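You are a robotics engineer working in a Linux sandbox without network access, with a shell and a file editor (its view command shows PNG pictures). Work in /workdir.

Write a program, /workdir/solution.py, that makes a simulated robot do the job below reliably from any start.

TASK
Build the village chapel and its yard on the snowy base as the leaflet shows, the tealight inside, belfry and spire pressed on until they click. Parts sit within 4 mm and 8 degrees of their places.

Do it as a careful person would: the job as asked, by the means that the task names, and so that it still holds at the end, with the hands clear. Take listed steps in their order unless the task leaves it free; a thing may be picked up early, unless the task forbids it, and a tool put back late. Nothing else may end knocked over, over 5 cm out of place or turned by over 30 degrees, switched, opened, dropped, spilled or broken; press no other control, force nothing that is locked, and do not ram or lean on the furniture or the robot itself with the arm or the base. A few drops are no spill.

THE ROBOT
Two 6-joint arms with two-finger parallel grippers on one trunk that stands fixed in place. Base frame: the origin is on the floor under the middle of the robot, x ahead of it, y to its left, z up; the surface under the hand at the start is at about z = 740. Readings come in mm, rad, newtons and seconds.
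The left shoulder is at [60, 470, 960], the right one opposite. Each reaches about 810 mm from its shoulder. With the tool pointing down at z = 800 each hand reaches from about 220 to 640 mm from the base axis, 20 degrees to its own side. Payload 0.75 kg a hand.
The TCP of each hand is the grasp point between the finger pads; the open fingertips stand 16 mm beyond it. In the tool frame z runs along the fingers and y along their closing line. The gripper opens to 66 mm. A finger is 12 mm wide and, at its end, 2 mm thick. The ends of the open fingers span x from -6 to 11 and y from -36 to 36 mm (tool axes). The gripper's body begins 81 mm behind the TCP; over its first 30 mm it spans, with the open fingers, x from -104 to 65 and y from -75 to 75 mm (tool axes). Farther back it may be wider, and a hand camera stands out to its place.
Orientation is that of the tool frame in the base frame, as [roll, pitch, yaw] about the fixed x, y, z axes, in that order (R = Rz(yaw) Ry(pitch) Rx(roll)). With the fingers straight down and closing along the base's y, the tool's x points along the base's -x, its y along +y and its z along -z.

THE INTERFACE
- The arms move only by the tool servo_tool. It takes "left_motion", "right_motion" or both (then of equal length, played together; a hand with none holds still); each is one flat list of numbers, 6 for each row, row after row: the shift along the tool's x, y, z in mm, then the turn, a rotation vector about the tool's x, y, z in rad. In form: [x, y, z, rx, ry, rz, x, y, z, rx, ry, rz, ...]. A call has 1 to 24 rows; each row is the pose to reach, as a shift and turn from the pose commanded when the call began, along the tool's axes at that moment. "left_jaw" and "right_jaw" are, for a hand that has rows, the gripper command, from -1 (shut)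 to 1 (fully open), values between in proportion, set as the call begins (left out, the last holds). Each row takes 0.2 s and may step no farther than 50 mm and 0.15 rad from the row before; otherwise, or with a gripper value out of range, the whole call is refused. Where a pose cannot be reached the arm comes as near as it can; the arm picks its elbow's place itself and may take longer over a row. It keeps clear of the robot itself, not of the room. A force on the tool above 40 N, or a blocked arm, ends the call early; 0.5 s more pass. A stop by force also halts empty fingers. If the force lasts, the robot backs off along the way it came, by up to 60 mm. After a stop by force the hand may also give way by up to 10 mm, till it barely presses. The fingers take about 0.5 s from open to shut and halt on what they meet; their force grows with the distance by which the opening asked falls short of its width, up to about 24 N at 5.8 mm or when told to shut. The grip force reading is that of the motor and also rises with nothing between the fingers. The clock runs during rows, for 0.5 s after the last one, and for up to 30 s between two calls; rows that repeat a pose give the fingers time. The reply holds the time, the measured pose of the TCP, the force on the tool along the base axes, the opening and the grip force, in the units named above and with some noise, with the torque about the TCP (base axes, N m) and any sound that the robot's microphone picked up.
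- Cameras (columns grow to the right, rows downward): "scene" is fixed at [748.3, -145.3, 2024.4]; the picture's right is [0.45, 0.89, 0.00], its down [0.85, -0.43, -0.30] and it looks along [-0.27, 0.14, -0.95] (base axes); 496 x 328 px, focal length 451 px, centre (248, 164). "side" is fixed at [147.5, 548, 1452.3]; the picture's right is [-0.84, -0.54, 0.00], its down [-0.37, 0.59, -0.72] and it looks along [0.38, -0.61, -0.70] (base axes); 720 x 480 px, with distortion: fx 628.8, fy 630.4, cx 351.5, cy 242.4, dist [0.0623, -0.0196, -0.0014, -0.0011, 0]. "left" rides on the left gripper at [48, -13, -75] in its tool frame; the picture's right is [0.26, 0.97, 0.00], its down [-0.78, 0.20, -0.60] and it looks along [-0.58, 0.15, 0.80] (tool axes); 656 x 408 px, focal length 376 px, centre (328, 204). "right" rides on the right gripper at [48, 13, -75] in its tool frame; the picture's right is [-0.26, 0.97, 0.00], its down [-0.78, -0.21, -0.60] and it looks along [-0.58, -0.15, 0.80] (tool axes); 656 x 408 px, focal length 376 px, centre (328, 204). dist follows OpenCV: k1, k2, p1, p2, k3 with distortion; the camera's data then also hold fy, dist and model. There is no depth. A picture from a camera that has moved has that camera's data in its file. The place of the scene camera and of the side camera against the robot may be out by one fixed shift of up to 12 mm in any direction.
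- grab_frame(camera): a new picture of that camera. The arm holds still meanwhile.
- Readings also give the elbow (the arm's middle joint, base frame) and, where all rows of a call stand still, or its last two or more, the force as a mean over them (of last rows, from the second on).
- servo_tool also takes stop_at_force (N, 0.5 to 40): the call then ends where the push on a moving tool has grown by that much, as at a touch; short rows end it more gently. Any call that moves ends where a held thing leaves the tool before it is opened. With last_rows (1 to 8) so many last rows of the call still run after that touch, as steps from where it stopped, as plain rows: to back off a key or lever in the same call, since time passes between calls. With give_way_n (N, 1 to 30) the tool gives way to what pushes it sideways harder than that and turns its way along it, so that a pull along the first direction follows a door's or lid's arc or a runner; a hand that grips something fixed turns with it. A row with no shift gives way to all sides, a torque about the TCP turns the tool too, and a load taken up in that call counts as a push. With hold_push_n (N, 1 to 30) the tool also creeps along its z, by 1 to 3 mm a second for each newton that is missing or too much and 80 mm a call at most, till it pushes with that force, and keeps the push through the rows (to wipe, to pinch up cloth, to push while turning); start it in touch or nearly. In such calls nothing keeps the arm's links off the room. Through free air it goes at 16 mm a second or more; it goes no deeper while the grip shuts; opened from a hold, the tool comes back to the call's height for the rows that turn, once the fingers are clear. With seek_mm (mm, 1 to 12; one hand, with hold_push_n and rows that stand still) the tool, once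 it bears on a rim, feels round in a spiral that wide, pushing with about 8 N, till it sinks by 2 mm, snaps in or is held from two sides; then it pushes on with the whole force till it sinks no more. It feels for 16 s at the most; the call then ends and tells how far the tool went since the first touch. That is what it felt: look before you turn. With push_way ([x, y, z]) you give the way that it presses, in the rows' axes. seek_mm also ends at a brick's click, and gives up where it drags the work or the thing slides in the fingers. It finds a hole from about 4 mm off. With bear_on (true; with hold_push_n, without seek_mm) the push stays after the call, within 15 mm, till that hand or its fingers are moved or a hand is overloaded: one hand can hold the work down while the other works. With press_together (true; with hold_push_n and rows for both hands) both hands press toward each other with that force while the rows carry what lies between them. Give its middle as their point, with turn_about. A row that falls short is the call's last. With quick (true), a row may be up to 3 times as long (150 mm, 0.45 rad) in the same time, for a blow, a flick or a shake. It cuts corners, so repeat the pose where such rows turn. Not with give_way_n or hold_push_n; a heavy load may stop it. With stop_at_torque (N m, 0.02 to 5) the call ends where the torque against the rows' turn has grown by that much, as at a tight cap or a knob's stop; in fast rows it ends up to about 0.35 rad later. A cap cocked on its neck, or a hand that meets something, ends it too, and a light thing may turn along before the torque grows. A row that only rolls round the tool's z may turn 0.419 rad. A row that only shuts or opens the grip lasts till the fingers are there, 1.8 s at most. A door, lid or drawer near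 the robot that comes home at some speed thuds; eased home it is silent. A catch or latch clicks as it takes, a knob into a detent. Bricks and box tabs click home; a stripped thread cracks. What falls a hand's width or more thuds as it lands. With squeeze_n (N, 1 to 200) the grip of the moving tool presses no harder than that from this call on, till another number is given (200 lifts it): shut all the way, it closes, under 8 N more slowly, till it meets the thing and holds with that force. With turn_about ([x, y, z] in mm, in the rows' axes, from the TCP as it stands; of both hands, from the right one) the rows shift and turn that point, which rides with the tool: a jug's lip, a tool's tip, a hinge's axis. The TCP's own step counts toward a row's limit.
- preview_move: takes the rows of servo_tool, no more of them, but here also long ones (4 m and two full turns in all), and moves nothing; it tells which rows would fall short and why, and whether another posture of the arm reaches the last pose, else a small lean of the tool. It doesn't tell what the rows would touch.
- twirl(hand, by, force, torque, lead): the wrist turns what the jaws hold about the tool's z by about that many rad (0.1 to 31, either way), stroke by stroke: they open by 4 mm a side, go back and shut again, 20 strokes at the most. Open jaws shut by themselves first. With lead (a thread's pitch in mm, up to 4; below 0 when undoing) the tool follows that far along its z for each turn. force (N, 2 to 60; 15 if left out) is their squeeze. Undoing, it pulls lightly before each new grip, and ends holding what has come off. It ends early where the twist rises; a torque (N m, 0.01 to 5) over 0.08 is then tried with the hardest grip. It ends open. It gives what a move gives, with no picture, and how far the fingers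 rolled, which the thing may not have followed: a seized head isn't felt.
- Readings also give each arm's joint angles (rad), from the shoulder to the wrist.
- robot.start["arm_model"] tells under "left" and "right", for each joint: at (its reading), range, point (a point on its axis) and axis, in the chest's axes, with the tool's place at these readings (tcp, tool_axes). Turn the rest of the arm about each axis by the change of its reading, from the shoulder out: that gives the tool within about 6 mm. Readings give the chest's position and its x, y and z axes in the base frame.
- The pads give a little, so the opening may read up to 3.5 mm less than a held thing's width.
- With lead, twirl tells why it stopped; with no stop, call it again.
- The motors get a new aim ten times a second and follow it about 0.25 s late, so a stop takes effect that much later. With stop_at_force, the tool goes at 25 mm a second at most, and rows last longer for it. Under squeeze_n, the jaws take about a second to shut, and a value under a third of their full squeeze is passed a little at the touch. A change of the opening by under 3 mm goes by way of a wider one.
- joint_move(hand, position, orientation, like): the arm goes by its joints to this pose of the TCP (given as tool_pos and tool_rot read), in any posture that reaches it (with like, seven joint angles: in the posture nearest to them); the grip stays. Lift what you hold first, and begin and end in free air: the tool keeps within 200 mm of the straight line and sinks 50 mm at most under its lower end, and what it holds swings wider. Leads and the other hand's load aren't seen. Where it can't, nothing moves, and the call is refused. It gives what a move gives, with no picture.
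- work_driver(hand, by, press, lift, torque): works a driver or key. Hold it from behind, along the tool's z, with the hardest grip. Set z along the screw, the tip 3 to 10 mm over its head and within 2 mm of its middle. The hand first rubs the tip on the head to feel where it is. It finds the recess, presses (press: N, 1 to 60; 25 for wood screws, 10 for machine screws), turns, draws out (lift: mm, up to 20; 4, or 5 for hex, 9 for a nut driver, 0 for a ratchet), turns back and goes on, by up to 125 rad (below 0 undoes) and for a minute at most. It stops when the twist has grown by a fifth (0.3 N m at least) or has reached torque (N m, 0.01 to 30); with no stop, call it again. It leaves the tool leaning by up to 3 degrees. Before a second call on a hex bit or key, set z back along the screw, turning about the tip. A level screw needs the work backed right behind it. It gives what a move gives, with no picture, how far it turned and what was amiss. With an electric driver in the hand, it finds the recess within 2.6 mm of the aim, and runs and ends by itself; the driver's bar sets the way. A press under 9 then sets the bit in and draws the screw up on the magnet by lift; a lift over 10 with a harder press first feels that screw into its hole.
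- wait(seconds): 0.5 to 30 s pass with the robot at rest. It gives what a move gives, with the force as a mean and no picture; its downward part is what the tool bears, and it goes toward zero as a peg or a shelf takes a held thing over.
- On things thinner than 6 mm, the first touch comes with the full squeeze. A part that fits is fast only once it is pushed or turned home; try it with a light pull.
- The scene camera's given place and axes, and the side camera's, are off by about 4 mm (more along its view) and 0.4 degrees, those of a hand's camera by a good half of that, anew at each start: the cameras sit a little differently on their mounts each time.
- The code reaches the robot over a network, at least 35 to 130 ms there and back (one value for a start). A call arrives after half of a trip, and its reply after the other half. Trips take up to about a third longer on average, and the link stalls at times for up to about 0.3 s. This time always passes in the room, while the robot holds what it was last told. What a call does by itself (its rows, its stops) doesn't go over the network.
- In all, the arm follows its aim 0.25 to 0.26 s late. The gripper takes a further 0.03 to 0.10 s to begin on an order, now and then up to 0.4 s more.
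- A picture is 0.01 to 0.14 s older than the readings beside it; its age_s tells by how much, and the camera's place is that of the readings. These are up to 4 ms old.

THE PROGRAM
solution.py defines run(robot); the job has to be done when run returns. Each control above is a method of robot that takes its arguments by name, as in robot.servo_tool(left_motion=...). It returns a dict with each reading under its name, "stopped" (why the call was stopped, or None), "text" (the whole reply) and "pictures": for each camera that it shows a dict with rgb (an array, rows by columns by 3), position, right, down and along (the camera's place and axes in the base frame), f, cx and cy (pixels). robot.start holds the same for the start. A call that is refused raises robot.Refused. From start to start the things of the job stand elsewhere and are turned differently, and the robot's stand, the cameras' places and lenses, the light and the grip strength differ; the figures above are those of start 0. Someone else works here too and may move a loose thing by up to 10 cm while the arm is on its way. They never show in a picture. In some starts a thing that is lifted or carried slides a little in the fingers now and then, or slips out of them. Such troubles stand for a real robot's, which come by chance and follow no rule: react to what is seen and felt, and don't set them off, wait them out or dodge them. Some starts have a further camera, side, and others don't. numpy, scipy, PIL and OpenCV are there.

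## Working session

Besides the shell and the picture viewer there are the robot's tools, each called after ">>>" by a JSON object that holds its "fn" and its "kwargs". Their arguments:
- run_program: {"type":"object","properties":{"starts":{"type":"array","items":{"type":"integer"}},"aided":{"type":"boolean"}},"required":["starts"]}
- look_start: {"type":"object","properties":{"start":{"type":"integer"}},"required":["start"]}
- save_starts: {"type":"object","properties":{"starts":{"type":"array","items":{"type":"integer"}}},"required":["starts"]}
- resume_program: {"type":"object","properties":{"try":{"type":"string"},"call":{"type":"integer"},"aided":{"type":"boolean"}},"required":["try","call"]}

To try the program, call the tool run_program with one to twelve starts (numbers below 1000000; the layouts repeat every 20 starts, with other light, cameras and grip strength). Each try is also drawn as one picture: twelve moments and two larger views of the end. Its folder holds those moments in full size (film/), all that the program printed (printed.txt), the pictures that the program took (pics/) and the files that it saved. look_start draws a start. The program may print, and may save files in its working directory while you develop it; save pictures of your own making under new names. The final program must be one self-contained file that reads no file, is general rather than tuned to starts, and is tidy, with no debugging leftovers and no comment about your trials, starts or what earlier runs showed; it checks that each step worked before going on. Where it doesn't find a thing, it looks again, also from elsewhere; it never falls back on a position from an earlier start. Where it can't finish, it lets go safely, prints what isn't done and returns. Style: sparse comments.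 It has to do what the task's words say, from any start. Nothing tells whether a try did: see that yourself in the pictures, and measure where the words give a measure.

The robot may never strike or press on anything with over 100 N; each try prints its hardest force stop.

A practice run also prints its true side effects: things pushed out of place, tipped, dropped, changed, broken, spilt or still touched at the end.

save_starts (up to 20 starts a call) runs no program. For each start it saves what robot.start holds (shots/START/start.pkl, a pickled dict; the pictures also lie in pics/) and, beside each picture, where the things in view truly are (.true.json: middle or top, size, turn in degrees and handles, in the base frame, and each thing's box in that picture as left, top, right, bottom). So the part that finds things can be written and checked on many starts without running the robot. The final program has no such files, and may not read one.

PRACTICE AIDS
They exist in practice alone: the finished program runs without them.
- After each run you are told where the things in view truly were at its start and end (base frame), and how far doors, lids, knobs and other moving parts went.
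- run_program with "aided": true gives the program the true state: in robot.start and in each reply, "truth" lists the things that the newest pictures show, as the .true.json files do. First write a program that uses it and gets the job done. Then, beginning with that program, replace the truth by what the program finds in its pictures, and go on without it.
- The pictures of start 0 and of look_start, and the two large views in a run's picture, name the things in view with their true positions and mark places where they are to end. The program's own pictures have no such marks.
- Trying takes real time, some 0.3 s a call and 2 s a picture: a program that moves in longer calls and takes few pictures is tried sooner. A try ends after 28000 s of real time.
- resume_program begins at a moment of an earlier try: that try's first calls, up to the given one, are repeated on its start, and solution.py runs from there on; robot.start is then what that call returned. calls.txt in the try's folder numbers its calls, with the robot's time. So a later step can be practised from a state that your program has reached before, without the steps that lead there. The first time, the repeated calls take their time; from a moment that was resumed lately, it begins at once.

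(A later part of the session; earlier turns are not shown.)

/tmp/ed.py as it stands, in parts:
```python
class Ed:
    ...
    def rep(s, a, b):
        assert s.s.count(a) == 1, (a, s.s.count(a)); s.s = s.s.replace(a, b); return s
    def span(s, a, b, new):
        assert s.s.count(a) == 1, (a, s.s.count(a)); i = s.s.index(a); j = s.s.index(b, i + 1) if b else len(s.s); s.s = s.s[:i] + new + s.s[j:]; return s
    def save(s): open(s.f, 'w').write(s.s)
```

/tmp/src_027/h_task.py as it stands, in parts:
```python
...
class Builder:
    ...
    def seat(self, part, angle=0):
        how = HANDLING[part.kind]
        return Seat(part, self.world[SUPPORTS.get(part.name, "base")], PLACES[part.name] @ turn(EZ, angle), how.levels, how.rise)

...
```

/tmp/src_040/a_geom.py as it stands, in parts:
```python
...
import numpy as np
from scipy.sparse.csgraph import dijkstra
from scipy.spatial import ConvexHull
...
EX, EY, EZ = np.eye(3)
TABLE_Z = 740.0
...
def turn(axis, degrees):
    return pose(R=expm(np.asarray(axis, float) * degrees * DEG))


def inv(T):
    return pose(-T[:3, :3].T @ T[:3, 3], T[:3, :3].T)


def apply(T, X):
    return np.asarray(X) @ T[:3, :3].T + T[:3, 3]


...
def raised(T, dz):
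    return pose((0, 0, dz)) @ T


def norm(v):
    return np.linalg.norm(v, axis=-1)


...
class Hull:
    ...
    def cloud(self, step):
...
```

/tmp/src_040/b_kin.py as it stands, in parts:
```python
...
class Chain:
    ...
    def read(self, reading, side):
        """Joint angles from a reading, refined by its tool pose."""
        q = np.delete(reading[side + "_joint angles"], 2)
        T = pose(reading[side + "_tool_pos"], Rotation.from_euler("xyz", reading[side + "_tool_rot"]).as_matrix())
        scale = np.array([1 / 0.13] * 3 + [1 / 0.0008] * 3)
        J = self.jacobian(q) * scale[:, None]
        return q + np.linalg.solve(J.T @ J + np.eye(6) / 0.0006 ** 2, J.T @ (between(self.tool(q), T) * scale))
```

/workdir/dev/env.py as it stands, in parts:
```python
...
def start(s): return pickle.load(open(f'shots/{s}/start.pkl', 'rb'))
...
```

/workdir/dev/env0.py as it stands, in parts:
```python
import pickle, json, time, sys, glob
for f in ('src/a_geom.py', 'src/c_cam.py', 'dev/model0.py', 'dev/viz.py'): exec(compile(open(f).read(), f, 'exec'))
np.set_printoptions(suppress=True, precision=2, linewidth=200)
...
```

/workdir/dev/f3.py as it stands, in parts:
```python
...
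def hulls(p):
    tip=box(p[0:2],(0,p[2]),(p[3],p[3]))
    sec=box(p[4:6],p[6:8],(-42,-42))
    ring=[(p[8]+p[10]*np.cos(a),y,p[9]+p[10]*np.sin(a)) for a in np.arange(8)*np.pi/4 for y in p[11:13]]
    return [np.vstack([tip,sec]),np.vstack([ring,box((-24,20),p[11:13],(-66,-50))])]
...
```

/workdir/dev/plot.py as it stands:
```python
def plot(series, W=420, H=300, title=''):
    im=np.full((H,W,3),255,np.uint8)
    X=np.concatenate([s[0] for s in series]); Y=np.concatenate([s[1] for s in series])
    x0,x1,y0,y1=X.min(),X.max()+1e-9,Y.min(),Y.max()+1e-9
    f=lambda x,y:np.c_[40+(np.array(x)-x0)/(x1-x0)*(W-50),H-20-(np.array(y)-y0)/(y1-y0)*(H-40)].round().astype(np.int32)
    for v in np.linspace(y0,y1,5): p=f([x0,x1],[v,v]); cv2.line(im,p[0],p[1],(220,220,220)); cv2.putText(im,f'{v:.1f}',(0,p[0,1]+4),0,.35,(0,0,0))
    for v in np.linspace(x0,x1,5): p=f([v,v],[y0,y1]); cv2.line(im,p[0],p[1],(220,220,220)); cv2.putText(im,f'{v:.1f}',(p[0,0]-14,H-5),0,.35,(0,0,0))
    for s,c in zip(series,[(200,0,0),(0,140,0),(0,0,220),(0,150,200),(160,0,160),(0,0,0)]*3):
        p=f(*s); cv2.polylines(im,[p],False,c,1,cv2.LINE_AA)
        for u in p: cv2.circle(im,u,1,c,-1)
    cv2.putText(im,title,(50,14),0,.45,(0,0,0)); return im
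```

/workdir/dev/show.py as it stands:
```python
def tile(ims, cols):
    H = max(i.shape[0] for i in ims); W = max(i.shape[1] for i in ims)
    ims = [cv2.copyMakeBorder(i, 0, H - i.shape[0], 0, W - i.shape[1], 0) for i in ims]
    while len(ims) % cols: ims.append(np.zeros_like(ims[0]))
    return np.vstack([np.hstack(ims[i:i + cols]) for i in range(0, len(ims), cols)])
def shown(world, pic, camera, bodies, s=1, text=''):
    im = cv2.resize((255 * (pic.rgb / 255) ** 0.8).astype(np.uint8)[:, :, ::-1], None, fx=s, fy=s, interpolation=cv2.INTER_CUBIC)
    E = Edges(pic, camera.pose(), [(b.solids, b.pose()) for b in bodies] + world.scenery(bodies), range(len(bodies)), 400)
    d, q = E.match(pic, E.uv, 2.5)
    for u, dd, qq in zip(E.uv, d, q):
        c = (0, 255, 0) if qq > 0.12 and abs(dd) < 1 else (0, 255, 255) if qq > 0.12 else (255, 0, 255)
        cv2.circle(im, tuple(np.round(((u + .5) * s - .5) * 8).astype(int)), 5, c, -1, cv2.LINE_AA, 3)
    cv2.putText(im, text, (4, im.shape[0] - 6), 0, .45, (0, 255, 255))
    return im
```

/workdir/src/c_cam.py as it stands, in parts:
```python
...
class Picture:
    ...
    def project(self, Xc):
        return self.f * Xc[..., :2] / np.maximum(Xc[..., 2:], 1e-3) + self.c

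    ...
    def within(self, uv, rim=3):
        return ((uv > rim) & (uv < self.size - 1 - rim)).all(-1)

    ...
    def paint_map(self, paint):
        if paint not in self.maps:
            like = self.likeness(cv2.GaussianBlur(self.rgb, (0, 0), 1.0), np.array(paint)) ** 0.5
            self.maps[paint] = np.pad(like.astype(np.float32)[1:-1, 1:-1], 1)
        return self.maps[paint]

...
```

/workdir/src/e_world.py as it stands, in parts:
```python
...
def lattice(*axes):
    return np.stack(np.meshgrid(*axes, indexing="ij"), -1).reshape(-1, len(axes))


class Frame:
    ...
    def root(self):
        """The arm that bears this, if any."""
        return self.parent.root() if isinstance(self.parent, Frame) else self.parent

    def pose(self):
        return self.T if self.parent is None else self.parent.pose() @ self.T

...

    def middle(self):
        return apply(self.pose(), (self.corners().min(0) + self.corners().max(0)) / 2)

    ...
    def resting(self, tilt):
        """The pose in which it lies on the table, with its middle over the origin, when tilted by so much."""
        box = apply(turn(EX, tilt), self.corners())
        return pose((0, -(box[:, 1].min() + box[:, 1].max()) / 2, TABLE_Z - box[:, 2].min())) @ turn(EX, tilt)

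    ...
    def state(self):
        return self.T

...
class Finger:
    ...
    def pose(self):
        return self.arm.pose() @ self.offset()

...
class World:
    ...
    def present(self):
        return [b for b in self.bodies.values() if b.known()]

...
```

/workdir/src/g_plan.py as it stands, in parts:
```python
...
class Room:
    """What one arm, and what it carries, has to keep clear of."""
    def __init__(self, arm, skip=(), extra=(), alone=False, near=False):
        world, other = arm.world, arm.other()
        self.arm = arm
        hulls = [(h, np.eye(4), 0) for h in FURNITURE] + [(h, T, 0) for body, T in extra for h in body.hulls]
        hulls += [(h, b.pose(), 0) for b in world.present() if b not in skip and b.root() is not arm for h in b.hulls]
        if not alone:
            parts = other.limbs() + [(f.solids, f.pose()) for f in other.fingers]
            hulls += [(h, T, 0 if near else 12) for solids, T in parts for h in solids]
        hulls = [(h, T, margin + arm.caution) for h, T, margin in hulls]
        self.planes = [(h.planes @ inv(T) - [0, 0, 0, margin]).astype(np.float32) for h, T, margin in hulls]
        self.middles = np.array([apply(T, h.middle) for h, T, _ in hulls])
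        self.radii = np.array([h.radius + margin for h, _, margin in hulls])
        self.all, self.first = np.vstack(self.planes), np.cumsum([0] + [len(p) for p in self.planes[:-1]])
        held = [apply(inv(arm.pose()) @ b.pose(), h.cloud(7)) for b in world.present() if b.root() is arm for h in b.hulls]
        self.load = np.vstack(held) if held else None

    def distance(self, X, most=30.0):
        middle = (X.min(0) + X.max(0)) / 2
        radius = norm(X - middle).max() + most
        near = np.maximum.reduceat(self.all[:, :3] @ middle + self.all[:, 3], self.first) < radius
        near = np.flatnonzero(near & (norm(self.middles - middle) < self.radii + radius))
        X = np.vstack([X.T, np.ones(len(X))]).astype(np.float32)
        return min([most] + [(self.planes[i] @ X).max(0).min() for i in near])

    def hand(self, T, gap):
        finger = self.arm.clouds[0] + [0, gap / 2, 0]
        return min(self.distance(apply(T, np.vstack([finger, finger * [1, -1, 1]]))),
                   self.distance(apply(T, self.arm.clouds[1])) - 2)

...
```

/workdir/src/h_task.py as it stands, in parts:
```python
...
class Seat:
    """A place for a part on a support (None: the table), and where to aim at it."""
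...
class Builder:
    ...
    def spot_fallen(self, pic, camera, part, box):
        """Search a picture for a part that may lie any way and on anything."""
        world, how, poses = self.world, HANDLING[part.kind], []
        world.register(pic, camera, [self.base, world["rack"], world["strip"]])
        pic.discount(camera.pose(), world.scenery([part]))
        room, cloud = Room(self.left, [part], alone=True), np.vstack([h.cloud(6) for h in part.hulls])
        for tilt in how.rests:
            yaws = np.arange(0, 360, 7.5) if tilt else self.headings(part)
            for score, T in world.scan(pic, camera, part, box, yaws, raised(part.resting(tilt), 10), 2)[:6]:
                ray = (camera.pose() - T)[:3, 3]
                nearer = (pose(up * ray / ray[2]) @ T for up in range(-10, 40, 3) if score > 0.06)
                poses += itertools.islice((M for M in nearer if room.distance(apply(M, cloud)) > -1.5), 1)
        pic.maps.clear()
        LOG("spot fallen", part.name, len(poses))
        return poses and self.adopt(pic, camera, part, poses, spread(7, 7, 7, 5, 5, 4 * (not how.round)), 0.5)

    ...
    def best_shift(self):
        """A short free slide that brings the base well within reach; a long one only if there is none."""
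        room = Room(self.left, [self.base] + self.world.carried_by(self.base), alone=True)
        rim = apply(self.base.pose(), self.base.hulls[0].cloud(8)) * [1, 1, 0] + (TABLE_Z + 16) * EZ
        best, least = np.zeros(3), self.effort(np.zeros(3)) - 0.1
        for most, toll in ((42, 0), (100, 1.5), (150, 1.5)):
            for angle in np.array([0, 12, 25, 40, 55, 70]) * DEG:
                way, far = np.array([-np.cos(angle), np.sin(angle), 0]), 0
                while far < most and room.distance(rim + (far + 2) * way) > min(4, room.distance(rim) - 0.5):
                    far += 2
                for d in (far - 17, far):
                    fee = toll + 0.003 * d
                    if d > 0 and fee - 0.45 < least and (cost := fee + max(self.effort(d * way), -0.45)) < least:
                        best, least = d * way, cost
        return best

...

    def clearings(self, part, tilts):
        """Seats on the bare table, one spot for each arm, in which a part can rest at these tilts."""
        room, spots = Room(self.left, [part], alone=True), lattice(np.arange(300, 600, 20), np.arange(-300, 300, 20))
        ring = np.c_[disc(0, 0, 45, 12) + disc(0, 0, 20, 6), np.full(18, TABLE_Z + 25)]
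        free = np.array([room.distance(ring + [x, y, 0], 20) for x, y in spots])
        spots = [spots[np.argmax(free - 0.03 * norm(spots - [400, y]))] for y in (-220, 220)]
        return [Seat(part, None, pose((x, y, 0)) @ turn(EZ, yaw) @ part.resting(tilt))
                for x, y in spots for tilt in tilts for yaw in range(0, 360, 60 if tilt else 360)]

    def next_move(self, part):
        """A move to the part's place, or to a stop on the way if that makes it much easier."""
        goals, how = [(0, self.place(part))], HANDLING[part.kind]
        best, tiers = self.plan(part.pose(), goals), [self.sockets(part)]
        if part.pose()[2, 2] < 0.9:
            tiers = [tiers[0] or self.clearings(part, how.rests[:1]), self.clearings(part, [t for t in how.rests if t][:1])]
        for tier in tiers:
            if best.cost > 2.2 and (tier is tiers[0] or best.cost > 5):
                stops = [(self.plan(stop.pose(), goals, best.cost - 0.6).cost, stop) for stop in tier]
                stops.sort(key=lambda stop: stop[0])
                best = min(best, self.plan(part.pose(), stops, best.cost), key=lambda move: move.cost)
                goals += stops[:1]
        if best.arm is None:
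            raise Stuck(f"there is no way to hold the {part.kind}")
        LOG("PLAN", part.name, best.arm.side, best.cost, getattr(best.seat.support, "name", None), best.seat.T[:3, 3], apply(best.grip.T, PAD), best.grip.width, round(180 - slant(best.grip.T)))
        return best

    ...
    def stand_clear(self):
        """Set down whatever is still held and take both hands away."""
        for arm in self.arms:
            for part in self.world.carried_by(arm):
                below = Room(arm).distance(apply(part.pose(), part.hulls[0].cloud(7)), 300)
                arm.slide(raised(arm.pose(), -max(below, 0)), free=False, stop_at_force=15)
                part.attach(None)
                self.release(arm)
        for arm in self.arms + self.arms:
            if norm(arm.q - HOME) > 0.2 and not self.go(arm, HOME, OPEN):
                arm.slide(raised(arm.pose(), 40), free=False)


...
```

```bash
cd /workdir && cat > dev/t44.py <<'E'
exec(open('dev/env.py').read())
out = []
for s in range(20):
    pic = Picture(start(s)['pictures']['scene']); row = []
    for x in (300, 450, 620):
        ys = np.arange(255, 360, 2.); uv = pic.project(apply(inv(pic.T), np.c_[np.full(len(ys), x), ys, np.full(len(ys), 740)]))
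        if not pic.within(uv).all(): row.append(None); continue
        like = pic.paint_map(TABLE)[uv[:, 1].round().astype(int), uv[:, 0].round().astype(int)]
        row.append(int(ys[np.flatnonzero(like > 0.5).max()]) if (like > 0.5).any() else None)
    out.append((s, row))
print(out)
E
python dev/t44.py
```

```text
[(0, [303, 305, 303]), (1, [303, 299, 297]), (2, [287, None, 285]), (3, [291, 291, 287]), (4, [291, None, 291]), (5, [291, 291, 289]), (6, [283, None, 281]), (7, [289, 287, 283]), (8, [285, 277, 281]), (9, [283, None, 279]), (10, [299, 297, 299]), (11, [291, 289, 291]), (12, [297, None, 293]), (13, [263, 293, 293]), (14, [301, None, 299]), (15, [297, None, 297]), (16, [None, 297, 297]), (17, [295, 297, None]), (18, [275, 289, 283]), (19, [291, None, 289])]
```

```bash
cd /workdir && head -20 src/a_geom.py && python - <<'E'
exec(open('dev/ed.py').read())
e = Ed('src/h_task.py')
e.span('    def clearings(', '    def next_move(', '''    def clearings(self, part, tilts):
        """Seats on the bare table or on a board, one spot for each arm, in which a part can rest at these tilts."""
        room, axes = Room(self.left, [part], alone=True), (np.arange(260, 640, 4), np.arange(-360, 276, 4), [0, 16.4, 20])
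        spots = lattice(*axes) + TABLE_Z * EZ
        level = room.contains(spots - EZ) & ~room.contains(spots + 2 * EZ) & ~room.contains(spots + 25 * EZ)
        level = np.pad(level.reshape([len(a) for a in axes]), ((1, 1), (1, 1), (0, 0)))
        free = distance_transform_edt(level, (4, 4, 1000))[1:-1, 1:-1].ravel().clip(0, 70)
        spots = [spots[np.argmax(free - 0.12 * norm(spots[:, :2] - [400, y]))] for y in (-220, 220)]
        seats = [Seat(part, None, pose(spot - TABLE_Z * EZ) @ turn(EZ, yaw) @ part.resting(tilt))
                 for spot in spots for tilt in tilts for yaw in range(0, 360, 60 if tilt else 360)]
        return [seat for seat in seats if room.distance(apply(raised(seat.T, 5), part.cloud())) > 3]

''')
e.rep("room, cloud = Room(self.left, [part], alone=True), np.vstack([h.cloud(6) for h in part.hulls])", "room, cloud = Room(self.left, [part], alone=True), part.cloud()")
e.rep("apply(part.pose(), part.hulls[0].cloud(7)), 300)", "apply(part.pose(), part.cloud()), 300)")
e.rep("self.base.hulls[0].cloud(8)", "self.base.cloud()")
e.save()
e = Ed('src/g_plan.py')
e.rep('''    def hand(self, T, gap):''', '''    def contains(self, X):
        return np.any([(X @ planes[:, :3].T + planes[:, 3]).max(1) < 0 for planes in self.planes], 0)

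    def hand(self, T, gap):''')
e.rep('''        held = [apply(inv(arm.pose()) @ b.pose(), h.cloud(7)) for b in world.present() if b.root() is arm for h in b.hulls]
''', '''        held = [apply(inv(arm.pose()) @ b.pose(), b.cloud()) for b in world.present() if b.root() is arm]
''')
e.save()
e = Ed('src/e_world.py')
e.rep('''    def middle(self):''', '''    def cloud(self):
        return np.vstack([h.cloud(7) for h in self.hulls])

    def middle(self):''')
e.save()
e = Ed('src/a_geom.py')
e.rep('from scipy.sparse.csgraph', 'from scipy.ndimage import distance_transform_edt\nfrom scipy.sparse.csgraph')
e.save()
E
cat > dev/t41.py <<'E'
exec(open('dev/env.py').read())
import time
for run, st, name in (('049_start88', 'end', 'door gable'), ('046_start82', 'end', 'fence 1'), ('046_start88', 'tealight', 'door gable'), ('046_start88', 'window_gable', 'wall 1'), ('046_start88', 'spire', 'tree 1'), ('039_start80', 'roof', 'belfry'), ('039_start80', 'drawn', 'tealight')):
    b = state(run, st); p = b.world[name]; t = time.time()
    seats = b.clearings(p, [90]); mids = {tuple(apply(s.T @ inv(p.pose()), p.middle()).round()) for s in seats}
    print(run, st, name, len(seats), [np.array(m) for m in mids], round(time.time() - t, 1))
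    if st == 'end': b.next_move(p)
E
timeout 500 python dev/t41.py | cut -c1-250
```

```text
import itertools
from collections import namedtuple

import cv2
import numpy as np
from scipy.sparse.csgraph import dijkstra
from scipy.spatial import ConvexHull
from scipy.spatial.transform import Rotation

cv2.setNumThreads(1)
DEG = np.pi / 180
EX, EY, EZ = np.eye(3)
TABLE_Z = 740.0


# ---------------------------------------------------------------- poses

def skew(v):
    return np.array([[0, -v[2], v[1]], [v[2], 0, -v[0]], [-v[1], v[0], 0]])

049_start88 end door gable 11 [array([368., 196., 759.]), array([ 412., -280.,  742.])] 0.5
PLAN door gable left 10.538067188835646 None [417.88 167.2  758.9 ] [45.6  7.  59. ] 9.7 125
046_start82 end fence 1 12 [array([ 400., -220.,  742.]), array([496., 196., 758.])] 0.4
PLAN fence 1 right 6.593021195347343 None [ 381.99 -209.6   742.  ] [ 0.  7. 25.] 56 70
046_start88 tealight door gable 8 [array([ 412., -280.,  742.]), array([436.,  44., 762.])] 0.5
046_start88 window_gable wall 1 6 [array([ 412., -280.,  742.])] 0.4
046_start88 spire tree 1 12 [array([ 400., -224.,  756.]), array([500., 212., 773.])] 0.4
039_start80 roof belfry 12 [array([ 476., -220.,  754.]), array([512., 196., 771.])] 0.4Traceback (most recent call last):
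  File "/workdir/dev/t41.py", line 5, in <module>
    seats = b.clearings(p, [90]); mids = {tuple(apply(s.T @ inv(p.pose()), p.middle()).round()) for s in seats}
                                                            ~~~^^^^^^^^^^
  File "src/a_geom.py", line 52, in inv
    return pose(-T[:3, :3].T @ T[:3, 3], T[:3, :3].T)
                 ~^^^^^^^^
TypeError: 'NoneType' object is not subscriptable
```

```bash
cd /workdir && ls && wc -l src/*.py && ls runs | tail -20 && df -h . | tail -1
```

```text
dev
pics
runs
shots
solution.py
src
start0
view
  268 src/a_geom.py
   64 src/b_kin.py
  193 src/c_cam.py
  147 src/d_parts.py
  302 src/e_world.py
  202 src/f_arm.py
  232 src/g_plan.py
  648 src/h_task.py
 2056 total
040_start304772
040_start777774
040_start82
040_start83
040_start84
040_start85
040_start86
040_start87
040_start88
041_start88
042_start88
043_start88
044_start88
045_start88
046_start82
046_start88
047_start88
048_start79
049_start88
050_start81
/dev/vda        252G   28G   54G  35% /
```

```bash
cd /workdir && cat src/h_task.py | sed -n 1,520p
```

```text
# ---------------------------------------------------------------- the job

AREAS = {  # where to search first, and among which headings
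    "base": (((380, 620), (-150, 120)), np.arange(-114, -65, 4)),
    "rack": (((360, 560), (90, 290)), np.arange(-110, -69, 4)),
    "strip": (((240, 450), (-160, 80)), np.arange(-118, -61, 4)),
    "roof": (((380, 680), (-320, -120)), np.arange(-120, -59, 7.5)),
    "leaflet": (((630, 780), (-150, 200)), np.arange(-110, -69, 4))}
LOOSE = ("tealight", "belfry", "spire")
SPOTS = [(380, -215), (500, -215), (330, -100), (330, 60), (420, 190), (560, -120), (540, 170)]
CHAPEL = ["tealight", "door gable", "window gable", "wall 1", "wall 2", "roof", "belfry", "spire"]
YARD = ["tree 1", "tree 2", "tall tree", "lantern", "snowman", "fence 1", "fence 2", "fence 3", "fence 4"]
NEARBY = lattice(*[np.linspace(-2.4, 2.4, 13)] * 2)


class Stuck(Exception):
    """A step can't be done."""


class Lost(Exception):
    """A part isn't where it was believed to be."""


class Seat:
    """A place for a part on a support (None: the table), and where to aim at it."""

    def __init__(self, part, support, T):
        self.part, self.support, self.T = part, support, T
        how, final = HANDLING[part.kind], support is part.world[SUPPORTS.get(part.name, "base")]
        self.levels, self.rise = (how.levels, how.rise) if final else ((TAB,) * bool(support), TAB)
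        self.clicks = final and part.name in SUPPORTS
        self.ground = support if support and not support.parent else part.world["base"]
        self.bodies = list(dict.fromkeys([part, support or self.ground, self.ground]))
        self.aim_afresh()

    def turned(self, angle):
        return Seat(self.part, self.support, self.T @ turn(EZ, angle))

    def pose(self):
        return self.T if self.support is None else self.support.pose() @ self.T

    def offset(self):
        return between(self.pose(), self.part.pose())

    def height(self):
        """How far the part's foot is over the seat; if it leans much, its higher end."""
        foot = self.part.corners()[self.part.corners()[:, 2] < 1]
        over = (apply(self.part.pose(), foot) - apply(self.pose(), foot))[:, 2]
        return max(over.mean(), over.max() - 1.2)

    def holds(self):
        """Whether the part sits in it."""
        d = self.offset()
        return norm(d[:3]) < 3 and norm(d[3:]) < 6 * DEG

    def vacant(self):
        return all(norm((body.pose() - self.pose())[:3, 3]) > 8 for body in self.part.world.present())

    def tool(self, height):
        return raised(self.pose(), height) @ pose((*self.aim, 0)) @ inv(self.part.T)

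    def aim_afresh(self):
        self.aim, self.drift, self.odds = np.zeros(2), np.zeros(2), np.exp(-norm(NEARBY) ** 2)

    def missed(self, at):
        """Aim at the likeliest spot that is left after a miss, allowing for the arm's drift."""
        self.odds *= 1 - 0.5 * np.exp(-norm(NEARBY - at) ** 2 / 0.6)
        self.drift = np.clip(self.drift + 0.25 * (at - self.aim - self.drift), -1.5, 1.5)
        self.aim = NEARBY[self.odds.argmax()] - self.drift


class Builder:
    def __init__(self, robot):
        self.robot, self.world = robot, World()
        self.left, self.right = self.arms = [Arm(self.world, robot, side) for side in SIDES]
        self.scene = Frame(self.world, "scene", None, Picture(robot.start["pictures"]["scene"]).T, spread(5, 5, 7, 0.4, 0.4, 0.4))
        self.base, self.base_left_at, self.dropped = self.world["base"], np.zeros(3), set()

    # moving and looking

    def go(self, arm, q, gap=None):
        """Take an arm to a posture along a free way."""
        if q is None:
            return False
        for _ in range(3):
            room = Room(arm)
            early = gap is not None and (gap < arm.gap or room.clearance(arm.q, gap) > 10)
            way = room.route(q, max(gap, arm.gap) if early else arm.gap)
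            if way is None:
                return False
            path = []
            for a, b in zip(way, way[1:]):
                far = norm(arm.pose(a)[:3, 3] - arm.pose(b)[:3, 3]) + 1
                path += [a + (b - a) * s for s in (min(15 / far, 0.3), max(1 - 30 / far, 0.5), max(1 - 10 / far, 0.8), 1)]
            if arm.follow(path, jaw=gap if early else None) and norm(arm.pose()[:3, 3] - arm.pose(q)[:3, 3]) < 16:
                return gap is None or early or arm.set_jaw(gap)
            arm.anchor()
            self.check_hold(arm)
        return False

    def withdraw(self, arm):
        """Take an empty hand away, if need be after the other."""
        def away(a):
            return not self.world.carried_by(a) and (norm(a.q - HOME) < 0.2 or self.go(a, HOME, OPEN))

        if not (away(arm) or away(arm.other()) and away(arm)):
            raise Stuck(f"the {arm.side} arm has no free way back")

    def look(self, arm, bodies, strictly=False):
        """Tells for each of the bodies that is in view whether it is there."""
        return self.world.register(arm.picture(), arm.camera, bodies, needed(bodies[0]) + 0.16 * strictly)

    def take_view(self, arm, bodies, point, interest=None, **options):
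        """Bring an empty hand's camera to where it tells most."""
        return any(self.go(arm, q, OPEN) for q in viewpoints(arm, bodies, point, interest, **options)[:4])

    def study(self, arm, bodies, point, interest, strictly=False, **options):
        return self.look(arm, bodies, strictly) if self.take_view(arm, bodies, point, interest, **options) else {}

    # finding things

    def spot(self, pic, camera, body, box, yaws, enough=0.55):
        """Search a picture for a thing that stands on the table."""
        if body.name in LOOSE:
            pic.discount(camera.pose(), self.world.scenery([body]))
        found = self.world.scan(pic, camera, body, box, yaws, body.resting(0), 1.5 if camera is self.scene else 2)
        pic.maps.clear()
        LOG("spot", body.name, [(score, T[:3, 3]) for score, T in found[:1]])
        poses = [T for score, T in found[:1] if score > 0.08]
        return poses and self.adopt(pic, camera, body, poses, spread(8, 8, 0.2, 0.05, 0.05, 3 * (len(yaws) > 1)), enough)

    def spot_fallen(self, pic, camera, part, box):
        """Search a picture for a part that may lie any way and on anything."""
        world, how, poses = self.world, HANDLING[part.kind], []
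        world.register(pic, camera, [self.base, world["rack"], world["strip"]])
        pic.discount(camera.pose(), world.scenery([part]))
        room, cloud = Room(self.left, [part], alone=True), part.cloud()
        for tilt in how.rests:
            yaws = np.arange(0, 360, 7.5) if tilt else self.headings(part)
            for score, T in world.scan(pic, camera, part, box, yaws, raised(part.resting(tilt), 10), 2)[:6]:
                ray = (camera.pose() - T)[:3, 3]
                nearer = (pose(up * ray / ray[2]) @ T for up in range(-10, 40, 3) if score > 0.06)
                poses += itertools.islice((M for M in nearer if room.distance(apply(M, cloud)) > -1.5), 1)
        pic.maps.clear()
        LOG("spot fallen", part.name, len(poses))
        return poses and self.adopt(pic, camera, part, poses, spread(7, 7, 7, 5, 5, 4 * (not how.round)), 0.5)

    def adopt(self, pic, camera, body, poses, sd, enough):
        """Move a body to the best of some poses, if the picture bears that out."""
        kept = body.parent, body.T
        body.put(None, poses[0], sd)
        if poses[1:]:
            self.world.reconsider(pic, camera, [body], poses[1:], few=35)
        if self.world.register(pic, camera, [body], enough).get(body) and not body.doubles():
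            return True
        body.put(*kept, spread(3, 3, 0.2, 0.05, 0.05, 1))
        return False

    def search(self, bodies, spots, fallen=False):
        """Look down on some spots of the table till the things are found; on one that comes again, from aside."""
        for i, (x, y) in enumerate(spots):
            again = spots[:i].count((x, y))
            arm = self.left if (y > 0) != (again > 1) else self.right
            self.withdraw(arm.other())
            if self.take_view(arm, [], np.array([x, y, TABLE_Z]), distances=(330, 380), heights=(50, 60) if again else (75, 85)):
                pic, box = arm.picture(), ((x - 130, x + 130), (y - 120, y + 120))
                bodies = [b for b in bodies if not (self.spot_fallen(pic, arm.camera, b, box) if fallen
                                                    else self.spot(pic, arm.camera, b, box, self.headings(b)))]
            if not bodies:
                return True
        return False

    def headings(self, body):
        if body.name in PLACES and not HANDLING[body.kind].round:
            return np.arange(-180, 0, 7.5)
        return np.arange(-134, -45, 4) if body.name in AREAS else (0,)

    def search_again(self, body, fallen=False):
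        here = body.pose()[:2, 3] if body.known() else np.mean(AREAS[body.name][0], 1) if body.name in AREAS else SPOTS[0]
        spots = [tuple(here)] + sorted(SPOTS, key=lambda s: norm(np.subtract(s, here)))
        if not (fallen or body.name in self.dropped) and self.search([body], spots):
            return
        if not (body.name in PLACES and self.search([body], 2 * spots[:1] + spots, True)):
            raise Stuck(f"the {body.kind} can't be found")

    def survey(self):
        """Find everything, and learn how the arms truly lie against their readings."""
        world = self.world
        for arm in self.arms:
            world.register(arm.sample, arm.camera, arm.fingers)
            arm.anchor()
            arm.follow([HOME])
        pic = Picture(self.robot.grab_frame(camera="scene")["pictures"]["scene"])
        for name, (box, yaws) in AREAS.items():
            self.spot(pic, self.scene, world[name], box, yaws, 0.4)
        if not self.base.known():
            self.search_again(self.base)
        for arm, board in ((self.left, "rack"), (self.right, "strip")):
            interest = np.eye(len(world.P))[arm.cols][:9] * np.r_[np.full(6, 300), 1, 1, 1][:, None]
            bodies = [b for b in (self.base, world[board], world["roof"]) if b.known()]
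            for far in (380, 300, 260, 220):
                seen = self.study(arm, bodies, self.base.pose()[:3, 3], interest, distances=(far,), heights=(40, 60, 80))
                if seen.get(self.base):
                    arm.caution /= 2
            self.withdraw(arm)
            arm.caution = 0
        self.search([world[name] for name in LOOSE], SPOTS)
        for name in ("rack", "strip", "roof"):
            if not world[name].known():
                self.search_again(world[name])

    # bringing the base within reach

    def effort(self, shift):
        """How hard the plates would be to set on the bare base, were it shifted by so much."""
        world, costs = self.world, []
        kept = [(body, body.parent, body.T) for body in world.present()]
        for body in world.carried_by(self.base):
            body.T = None
        self.base.T = pose(shift) @ self.base.T
        for name in CHAPEL[1:5]:
            costs.append(plan_move(self.left, world["rack"].pose() @ STORES[name][1], self.place(world[name])).cost)
            world[name].parent, world[name].T = self.base, PLACES[name]
        for body, parent, T in kept:
            body.parent, body.T = parent, T
        return max(np.array(costs) - [1.6, 1.6, 3.2, 2.7])

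    def best_shift(self):
        """A short free slide that brings the base well within reach; a long one only if there is none."""
        room = Room(self.left, [self.base] + self.world.carried_by(self.base), alone=True)
        rim = apply(self.base.pose(), self.base.cloud()) * [1, 1, 0] + (TABLE_Z + 16) * EZ
        best, least = np.zeros(3), self.effort(np.zeros(3)) - 0.1
        for most, toll in ((42, 0), (100, 1.5), (150, 1.5)):
            for angle in np.array([0, 12, 25, 40, 55, 70]) * DEG:
                way, far = np.array([-np.cos(angle), np.sin(angle), 0]), 0
                while far < most and room.distance(rim + (far + 2) * way) > min(4, room.distance(rim) - 0.5):
                    far += 2
                for d in (far - 17, far):
                    fee = toll + 0.003 * d
                    if d > 0 and fee - 0.45 < least and (cost := fee + max(self.effort(d * way), -0.45)) < least:
                        best, least = d * way, cost
        return best

    def draw_base(self):
        """Slide the base nearer if its far slots are hard to reach, at first and whenever someone has moved it."""
        base, goal = self.base, None
        for _ in range(5):
            here = base.pose()[:3, 3]
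            if norm(here - self.base_left_at) > 15:
                goal = here + self.best_shift()
            self.base_left_at = here
            if goal is None or norm(goal - here) < 6:
                return
            stops = [(cost, Seat(base, None, pose(share * (goal - here)) @ base.pose())) for cost, share in ((0, 1), (2, 0.5))]
            _, arm, grip, stop = self.plan(base.pose(), stops)
            LOG("DRAW", here, goal - here, arm and (arm.side, apply(grip.T, PAD), round(180 - slant(grip.T)), stop.T[:3, 3] - here))
            if arm is None:
                return
            self.withdraw(arm.other())
            if self.grasp(arm, base, grip):
                base.T = pose(self.drag(arm, (stop.T[:3, 3] - here) * [1, 1, 0])) @ base.T
                self.base_left_at = base.pose()[:3, 3]
            arm.set_jaw(grip.opening)
            arm.slide(raised(arm.pose(), 40), free=False)
            base.may_slide(2, 1.5)
            self.locate(arm, base)

    def drag(self, arm, shift):
        """Pull along the table against friction; gives how far the hand went."""
        before, more = arm.pose(), np.zeros(3)
        for _ in range(3):
            arm.slide(pose(shift + more) @ before, step=4, free=False)
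            short = shift - (arm.pose() - before)[:3, 3] * [1, 1, 0]
            if short @ shift < 2.5 * norm(shift):
                break
            more = 0.8 * (more + short)
        arm.ease()
        return shift - short

    # taking a part

    def place(self, part):
        return Seat(part, self.world[SUPPORTS.get(part.name, "base")], PLACES[part.name])

    def plan(self, source, goals, limit=np.inf):
        """The easiest move to one of some goals, each given as the cost of going on from it and its seat."""
        best = Move(limit, None, None, None)
        for (onward, seat), arm in itertools.product(goals, self.arms):
            toll = 0.6 * (onward > 0)
            move = onward + toll < best.cost and plan_move(arm, source, seat, best.cost - toll)
            if move and move.arm:
                best = move._replace(cost=max(move.cost, onward) + toll)
        return best

    def sockets(self, part):
        """Vacant seats in which a part can stand on its way."""
        alike = [name for name in STORES if kind(name) == part.kind or {name, part.name} <= set(LINED_UP)]
        seats = [Seat(part, self.world[STORES[name][0]], STORES[name][1]) for name in alike]
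        seats += [Seat(part, self.base, PLACES[name]) for name in alike if part.kind == "fence" and name != part.name]
        return [seat for seat in seats if seat.vacant()]

    def clearings(self, part, tilts):
        """Seats on the bare table or on a board, one spot for each arm, in which a part can rest at these tilts."""
        room, axes = Room(self.left, [part], alone=True), (np.arange(260, 640, 4), np.arange(-360, 276, 4), [0, 16.4, 20])
        spots = lattice(*axes) + TABLE_Z * EZ
        level = room.contains(spots - EZ) & ~room.contains(spots + 2 * EZ) & ~room.contains(spots + 25 * EZ)
        level = np.pad(level.reshape([len(a) for a in axes]), ((1, 1), (1, 1), (0, 0)))
        free = distance_transform_edt(level, (4, 4, 1000))[1:-1, 1:-1].ravel().clip(0, 70)
        spots = [spots[np.argmax(free - 0.12 * norm(spots[:, :2] - [400, y]))] for y in (-220, 220)]
        seats = [Seat(part, None, pose(spot - TABLE_Z * EZ) @ turn(EZ, yaw) @ part.resting(tilt))
                 for spot in spots for tilt in tilts for yaw in range(0, 360, 60 if tilt else 360)]
        return [seat for seat in seats if room.distance(apply(raised(seat.T, 5), part.cloud())) > 3]

    def next_move(self, part):
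        """A move to the part's place, or to a stop on the way if that makes it much easier."""
        goals, how = [(0, self.place(part))], HANDLING[part.kind]
        best, tiers = self.plan(part.pose(), goals), [self.sockets(part)]
        if part.pose()[2, 2] < 0.9:
            tiers = [tiers[0] or self.clearings(part, how.rests[:1]), self.clearings(part, [t for t in how.rests if t][:1])]
        for tier in tiers:
            if best.cost > 2.2 and (tier is tiers[0] or best.cost > 5):
                stops = [(self.plan(stop.pose(), goals, best.cost - 0.6).cost, stop) for stop in tier]
                stops.sort(key=lambda stop: stop[0])
                best = min(best, self.plan(part.pose(), stops, best.cost), key=lambda move: move.cost)
                goals += stops[:1]
        if best.arm is None:
            raise Stuck(f"there is no way to hold the {part.kind}")
        LOG("PLAN", part.name, best.arm.side, best.cost, getattr(best.seat.support, "name", None), best.seat.T[:3, 3], apply(best.grip.T, PAD), best.grip.width, round(180 - slant(best.grip.T)))
        return best

    def locate(self, arm, part):
        """Take a close look at a thing, and search for it if it has gone."""
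        tried = []
        for attempt in range(6):
            holder = part.parent or part
            holder.may_slide(2, 0.7)
            seen = self.study(arm, [part, holder], part.middle(), part.against(arm), avoid=tried)
            if part in seen and all(seen.values()):
                if part.kind == "belfry":
                    self.find_windows(arm, part)
                return
            tried.append(arm.q)
            if attempt % 2 == (part is not holder) and attempt < 5:
                self.search_again(holder if attempt < 3 else part, attempt > 2)
                self.withdraw(arm.other())
        raise Stuck(f"the {part.kind} can't be found")

    def find_windows(self, arm, belfry):
        pic = arm.picture()
        belfry.loosen(spread(1, 1, 0, 0, 0, 5))
        self.world.reconsider(pic, arm.camera, [belfry], [belfry.T @ turn(EZ, angle) for angle in (12, 24, 36, 48)])
        self.world.register(pic, arm.camera, [belfry])

    def grasp(self, arm, part, grip):
        """Close a hand on a part; False if it isn't there."""
        holder, arm.grip = part.parent or part, grip
        flat = not HANDLING[part.kind].round and part.pose()[2, 2] < 0.3

        def over(height):
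            return backed(part.pose() @ grip.T, height)

        if not self.go(arm, arm.solve(over(35)), grip.opening):
            raise Stuck(f"there is no free way to the {part.kind}")
        holder.may_slide(0.7, 0.2)
        if self.look(arm, [part, holder]).get(part) is False:
            return False
        arm.slide(over(12))
        arm.settle(over(9), 1.5, 2)
        arm.slide(over(0), free=False)
        self.look(arm, [part])
        arm.settle(over(0), 1.6, 2)
        if flat:
            arm.slide(over(-5), free=False)
        arm.set_jaw(0)
        return arm.gap > max(1.8, grip.width - 8)

    def check_hold(self, arm):
        if self.world.carried_by(arm) and arm.gap < max(1.5, arm.grip.width - 12):
            raise Lost

    def lift(self, arm, origin):
        """Draw a part out of its seat; the fingers have centred it between them."""
        part, pad = origin.part, apply(arm.grip.T, PAD)
        part.attach(arm)
        part.loosen(spread(0.6, 1.2, 0.6, 1.2, 1.2, 1.2), inv(part.T) @ pose(PAD))
        row = np.zeros((1, len(self.world.P)))
        row[0, part.cols] = part.T[1, :3] @ np.c_[np.eye(3), -skew(pad)]
        self.world.measure(row, -apply(part.T, pad)[1:2], [0.35])
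        start = arm.pose()
        for height in (origin.rise + 4, origin.rise + 26):
            for _ in range(3):
                arm.slide(raised(start, height), step=5)
                self.check_hold(arm)
                if (arm.pose() - start)[2, 3] > height - 5:
                    break

    # setting it in

    def watch(self, arm, seat, eyes, shake=1.0, pivoted=False):
        """Measure a held part against its seat; what isn't met is sought farther off."""
        self.check_hold(arm)
        part, pics = seat.part, [(eye.picture(), eye.camera) for eye in eyes]
        if pivoted:
            part.loosen(spread(0.4, 0, 0.4, 0, 1.8, 0), inv(part.T) @ pose(PAD))
            guesses = [pose(PAD) @ turn(EY, angle) @ pose(-PAD) @ part.T for angle in (-11, -5, 5, 11)]
            self.world.reconsider(*pics[0], seat.bodies, guesses, 0.06)
        lost, astray = True, False
        for _ in range(3):
            part.loosen(HANDLING[part.kind].slip * shake * lost, inv(part.T) @ pose(PAD))
            seat.ground.may_slide(3 * astray, 1.2 * astray)
            seen = [self.world.register(pic, camera, seat.bodies) for pic, camera in pics]
            lost, astray = ({s[body] for s in seen if body in s} == {False} for body in (part, seat.ground))
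            if not (lost or astray):
                break
            shake = min(5 * shake, 20)
        return not astray

    def lower(self, arm, seat, heights, free=False):
        """Take a held part through these heights over its seat; gives the height that it has come to."""
        path = [q for q in (arm.solve(seat.tool(dz), arm.q) for dz in heights) if q is not None]
        if not path:
            raise Stuck(f"the place of the {seat.part.kind} is out of reach")
        arm.follow(path, free)
        self.check_hold(arm)
        return seat.height()

    def lower_to(self, arm, seat, height, free=False):
        now = seat.height()
        return self.lower(arm, seat, np.linspace(now, height, int(abs(now - height) / 5) + 2)[1:], free)

    def thread(self, arm, seat, level):
        """Get a held part past a height at which it may catch, in short pecks."""
        free, eyes = level == seat.levels[0], [arm.other(), arm]
        self.lower_to(arm, seat, level + 6, free)
        self.watch(arm, seat, eyes)
        for peck in range(12):
            self.lower(arm, seat, [level + 7] * 2 * bool(peck) + [level + 2.5], free)
            if peck % 3 == 2:
                seat.ground.may_slide(0.4, 0.15)
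                self.watch(arm, seat, eyes, pivoted=True)
            LOG("peck", peck, seat.offset() * [1, 1, 1, 57, 57, 57], seat.aim)
            before = seat.offset()[:2]
            if self.lower(arm, seat, [level, level - 3]) < level - 0.8:
                self.watch(arm, seat, eyes[:1], pivoted=True)
                if seat.height() < level - 0.8:
                    return True
            seat.missed((before + seat.offset()[:2]) / 2)
        return False

    def press(self, arm, seat):
        """Push a part home in small steps, making up for the arm's give to the side."""
        start = seat.offset()[:2]
        for beyond in (2.5, 5, 7.5, 10, 13, 17)[:6 if seat.clicks else 3]:
            if "snap" in self.world.sounds:
                break
            height = self.lower_to(arm, seat, -beyond)
            LOG("seat", seat.offset() * [1, 1, 1, 57, 57, 57], arm.force, self.world.sounds)
            if height < 0.8 and not seat.clicks:
                break
            seat.aim = np.clip(seat.aim - 0.7 * (seat.offset()[:2] - start), -4, 4)
        arm.ease()

    def square_roof(self, arm, seat):
        """Pressing may slide the roof along its ridge: slide it back by the part that has clicked onto it."""
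        roof = self.world["roof"]
        for last in (False, False, False, True):
            roof.loosen(spread(0.2, 2.5, 0, 0, 0, 0.2))
            self.world.measure(seat.part.against(seat.support)[:2], -seat.offset()[:2], [0.5, 0.5])
            self.look(arm.other(), [roof, seat.part, self.base])
            off = (roof.T - PLACES["roof"])[1, 3]
            LOG("ROOF", off)
            if abs(off) < 1.5 or last:
                return
            arm.slide(pose(-off * self.base.pose()[:3, 1]) @ arm.pose())

    def set_in(self, arm, seat):
        """Lower a held part into its seat and see that it is home."""
        for level in seat.levels:
            if seat.height() > level - 1 and not self.thread(arm, seat, level):
                return False
        for _ in range(0 if seat.levels else 5):
            self.lower_to(arm, seat, 8, True)
            self.watch(arm, seat, [arm.other()])
            self.lower(arm, seat, [5, 2])
            if norm(seat.offset()[:2]) < 1:
                break
        self.press(arm, seat)
        if seat.clicks:
            return "snap" in self.world.sounds
        seat.ground.may_slide(0.8, 0.3)
        self.watch(arm, seat, [arm.other(), arm], 3, pivoted=True)
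        LOG("seated", seat.offset() * [1, 1, 1, 57, 57, 57])
        return seat.height() < 3.5

    def approaches(self, arm, seat):
        """Poses from which a held part can come to its seat: above it or, under an overhang, beside it."""
        room, above = Room(arm), [seat.tool(seat.rise + over) for over in (25, 16, 10)]

        def space(T):
            return room.distance(apply(T, room.load))

        beside = [pose((x, y, 0)) @ above[-1] for x, y in disc(0, 0, 12, 12)]
        return above if min(map(space, above)) > 3.5 else sorted(beside, key=space, reverse=True)[:3]

    def deliver(self, arm, seat):
        """Bring a held part to a seat and set it in under the other hand's camera."""
        part, other, tried = seat.part, arm.other(), []
        if not any(self.go(arm, arm.solve(T)) for T in self.approaches(arm, seat)):
            raise Stuck(f"there is no free way to the place of the {part.kind}")
        seat.ground.may_slide(0.5, 0.2)
        self.watch(arm, seat, [arm], 4)
        self.world.sounds = ""
        for _ in range(4):
            self.lower_to(arm, seat, seat.rise + 10, not tried)
            seat.aim_afresh()
            point = apply(seat.pose(), (0, 0, seat.rise + 15))
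            self.take_view(other, seat.bodies, point, part.against(seat.support or seat.ground), avoid=tried)
            tried.append(other.q)
```

```bash
cd /workdir && sed -n 520,660p src/h_task.py; cat dev/mk.sh; cat dev/x0.py; cat dev/final.py
```

```text
            tried.append(other.q)
            if self.watch(arm, seat, [other]) and self.set_in(arm, seat):
                return
        raise Stuck(f"the {part.kind} doesn't go in")

    def release(self, arm):
        arm.set_jaw(arm.grip.opening)
        arm.slide(raised(arm.pose(), 30), step=8)

    def let_go(self, arm, seat):
        """Leave a part in its seat; tells whether it is seen there."""
        part = seat.part
        if seat.clicks:
            self.square_roof(arm, seat)
            self.world["roof"].loosen(spread(0.2, 1, 0, 0, 0, 0.2))
        part.put(seat.support, seat.T, spread(1.2, 1.2, 1.5, 1, 1, 1) * (0.3 if seat.clicks else 1))
        seat.ground.may_slide(0.5, 0.2)
        self.release(arm)
        seen = [self.look(eye, seat.bodies, True).get(part) for eye in (arm.other(), arm)]
        LOG("PLACED", part.name, seen, seat.offset() * [1, 1, 1, 57, 57, 57])
        self.withdraw(arm.other())
        return seat.clicks or any(seen) and seat.holds() or self.confirm(seat)

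    def confirm(self, seat):
        """Take fresh looks at a part that should be in its seat."""
        part, tried = seat.part, []
        arm = self.left if seat.pose()[1, 3] > self.base.pose()[1, 3] else self.right
        for eye in (arm, arm.other(), arm):
            self.withdraw(eye.other())
            part.loosen(spread(1.5, 1.5, 2.5, 3, 3, 2))
            seat.ground.may_slide(1, 0.4)
            seen = self.study(eye, seat.bodies, part.middle(), part.against(seat.ground), True, avoid=tried).get(part)
            LOG("confirm" if seen and seat.holds() else "NOTE confirm", part.name, seen, seat.offset() * [1, 1, 1, 57, 57, 57])
            if seen and seat.holds():
                return True
            tried.append(eye.q)
        return False

    def put_back(self, arm, seat, origin):
        """Return a held part to where it was taken from."""
        arm.slide(raised(arm.pose(), np.clip(seat.rise + 16 - seat.height(), 0, seat.rise + 16)), free=False)
        self.withdraw(arm.other())
        self.deliver(arm, origin)
        self.let_go(arm, origin)

    def recover(self, arm, seats):
        """Find a part that has slipped out: in a seat that it was over, or wherever it has fallen."""
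        part = seats[0].part
        part.attach(None)
        self.release(arm)
        slipped_at = part.T
        for seat in seats:
            if norm((seat.pose() - slipped_at)[:2, 3]) < 10:
                part.put(seat.support, seat.T, spread(1, 1, 1, 1, 1, 1))
                if self.confirm(seat):
                    return
        part.put(None, slipped_at, spread(1, 1, 1, 1, 1, 1))
        self.dropped.add(part.name)
        self.search_again(part)
        self.locate(self.left if part.T[1, 3] > 0 else self.right, part)

    def carry(self, part):
        """Take a part from where it is to its place; gives the seat."""
        if not part.known():
            self.search_again(part)
        trouble = f"the {part.kind} can't be grasped"
        for _ in range(8):
            self.draw_base()
            arm = self.next_move(part).arm
            self.withdraw(arm.other())
            seen_at = part.pose()[:3, 3]
            self.locate(arm, part)
            if norm(part.pose()[:3, 3] - seen_at) > 15:
                continue
            _, arm, grip, seat = self.next_move(part)
            self.withdraw(arm.other())
            origin = Seat(part, part.parent, part.T)
            try:
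                if not self.grasp(arm, part, grip):
                    self.release(arm)
                    continue
                self.lift(arm, origin)
                try:
                    self.deliver(arm, seat)
                except Stuck as why:
                    trouble = str(why)
                    LOG("BACK", trouble)
                    self.put_back(arm, seat, origin)
                    self.locate(arm, self.base)
                    continue
                if not self.let_go(arm, seat):
                    trouble = f"the {part.kind} doesn't stay in its place"
                elif norm((seat.pose() - self.place(part).pose())[:3, 3]) < 1:
                    return seat
            except Lost:
                LOG("LOST", part.name, part.pose()[:3, 3])
                trouble = f"the {part.kind} keeps slipping out of the fingers"
                self.recover(arm, [origin, seat])
        raise Stuck(trouble)

    def stand_clear(self):
        """Set down whatever is still held and take both hands away."""
        for arm in self.arms:
            for part in self.world.carried_by(arm):
                below = Room(arm).distance(apply(part.pose(), part.cloud()), 300)
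                arm.slide(raised(arm.pose(), -max(below, 0)), free=False, stop_at_force=15)
                part.attach(None)
                self.release(arm)
        for arm in self.arms + self.arms:
            if norm(arm.q - HOME) > 0.2 and not self.go(arm, HOME, OPEN):
                arm.slide(raised(arm.pose(), 40), free=False)


def run(robot):
    builder, todo, seats = Builder(robot), CHAPEL + YARD, {}
    try:
        builder.survey()
        for name in CHAPEL + YARD:
            seats[name] = builder.carry(builder.world[name])
            todo.remove(name)
        for name in YARD + ["roof"]:
            if not builder.confirm(seats[name]):
                todo.append(name)
                builder.carry(builder.world[name])
                todo.remove(name)
        print("The chapel and its yard are built.")
    except (Stuck, robot.Refused, np.linalg.LinAlgError) as why:
        print(f"Stopped, because {why}. Not in place: {', '.join(todo)}.")
    builder.stand_clear()
#!/bin/bash
# mk.sh [experiment file]
cd /workdir; cat src/*.py dev/hooks.py $1 > solution.py; python -c "import ast;ast.parse(open('solution.py').read())"
_carry, _draw, _survey = Builder.carry, Builder.draw_base, Builder.survey
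def carry(s, part):
    try: seat = _carry(s, part)
    except Stuck as e: LOG('STUCK', e); raise
    save(s, part.name.replace(' ', '_')); return seat
def draw_base(s):
    first = not s.base_left_at.any(); _draw(s)
    if first: save(s, 'drawn')
def survey(s): pickle.dump(s.robot.start, open('first.pkl', 'wb')); _survey(s); save(s, 'found')
Builder.carry, Builder.draw_base, Builder.survey = carry, draw_base, survey
"""builds the clean solution.py"""
import ast, glob, re
src = ''.join(open(f).read() for f in sorted(glob.glob('src/*.py')))
lines = src.split('\n')
cut = [n for n in ast.walk(ast.parse(src)) if isinstance(n, ast.Expr) and isinstance(n.value, ast.Call) and getattr(n.value.func, 'id', '') == 'LOG']
gone = {i for n in cut for i in range(n.lineno - 1, n.end_lineno)}
out = '\n'.join(l for i, l in enumerate(lines) if i not in gone)
ast.parse(out); assert 'LOG' not in out
open('solution.py', 'w').write(out); print(len(out.split('\n')), 'lines')
```

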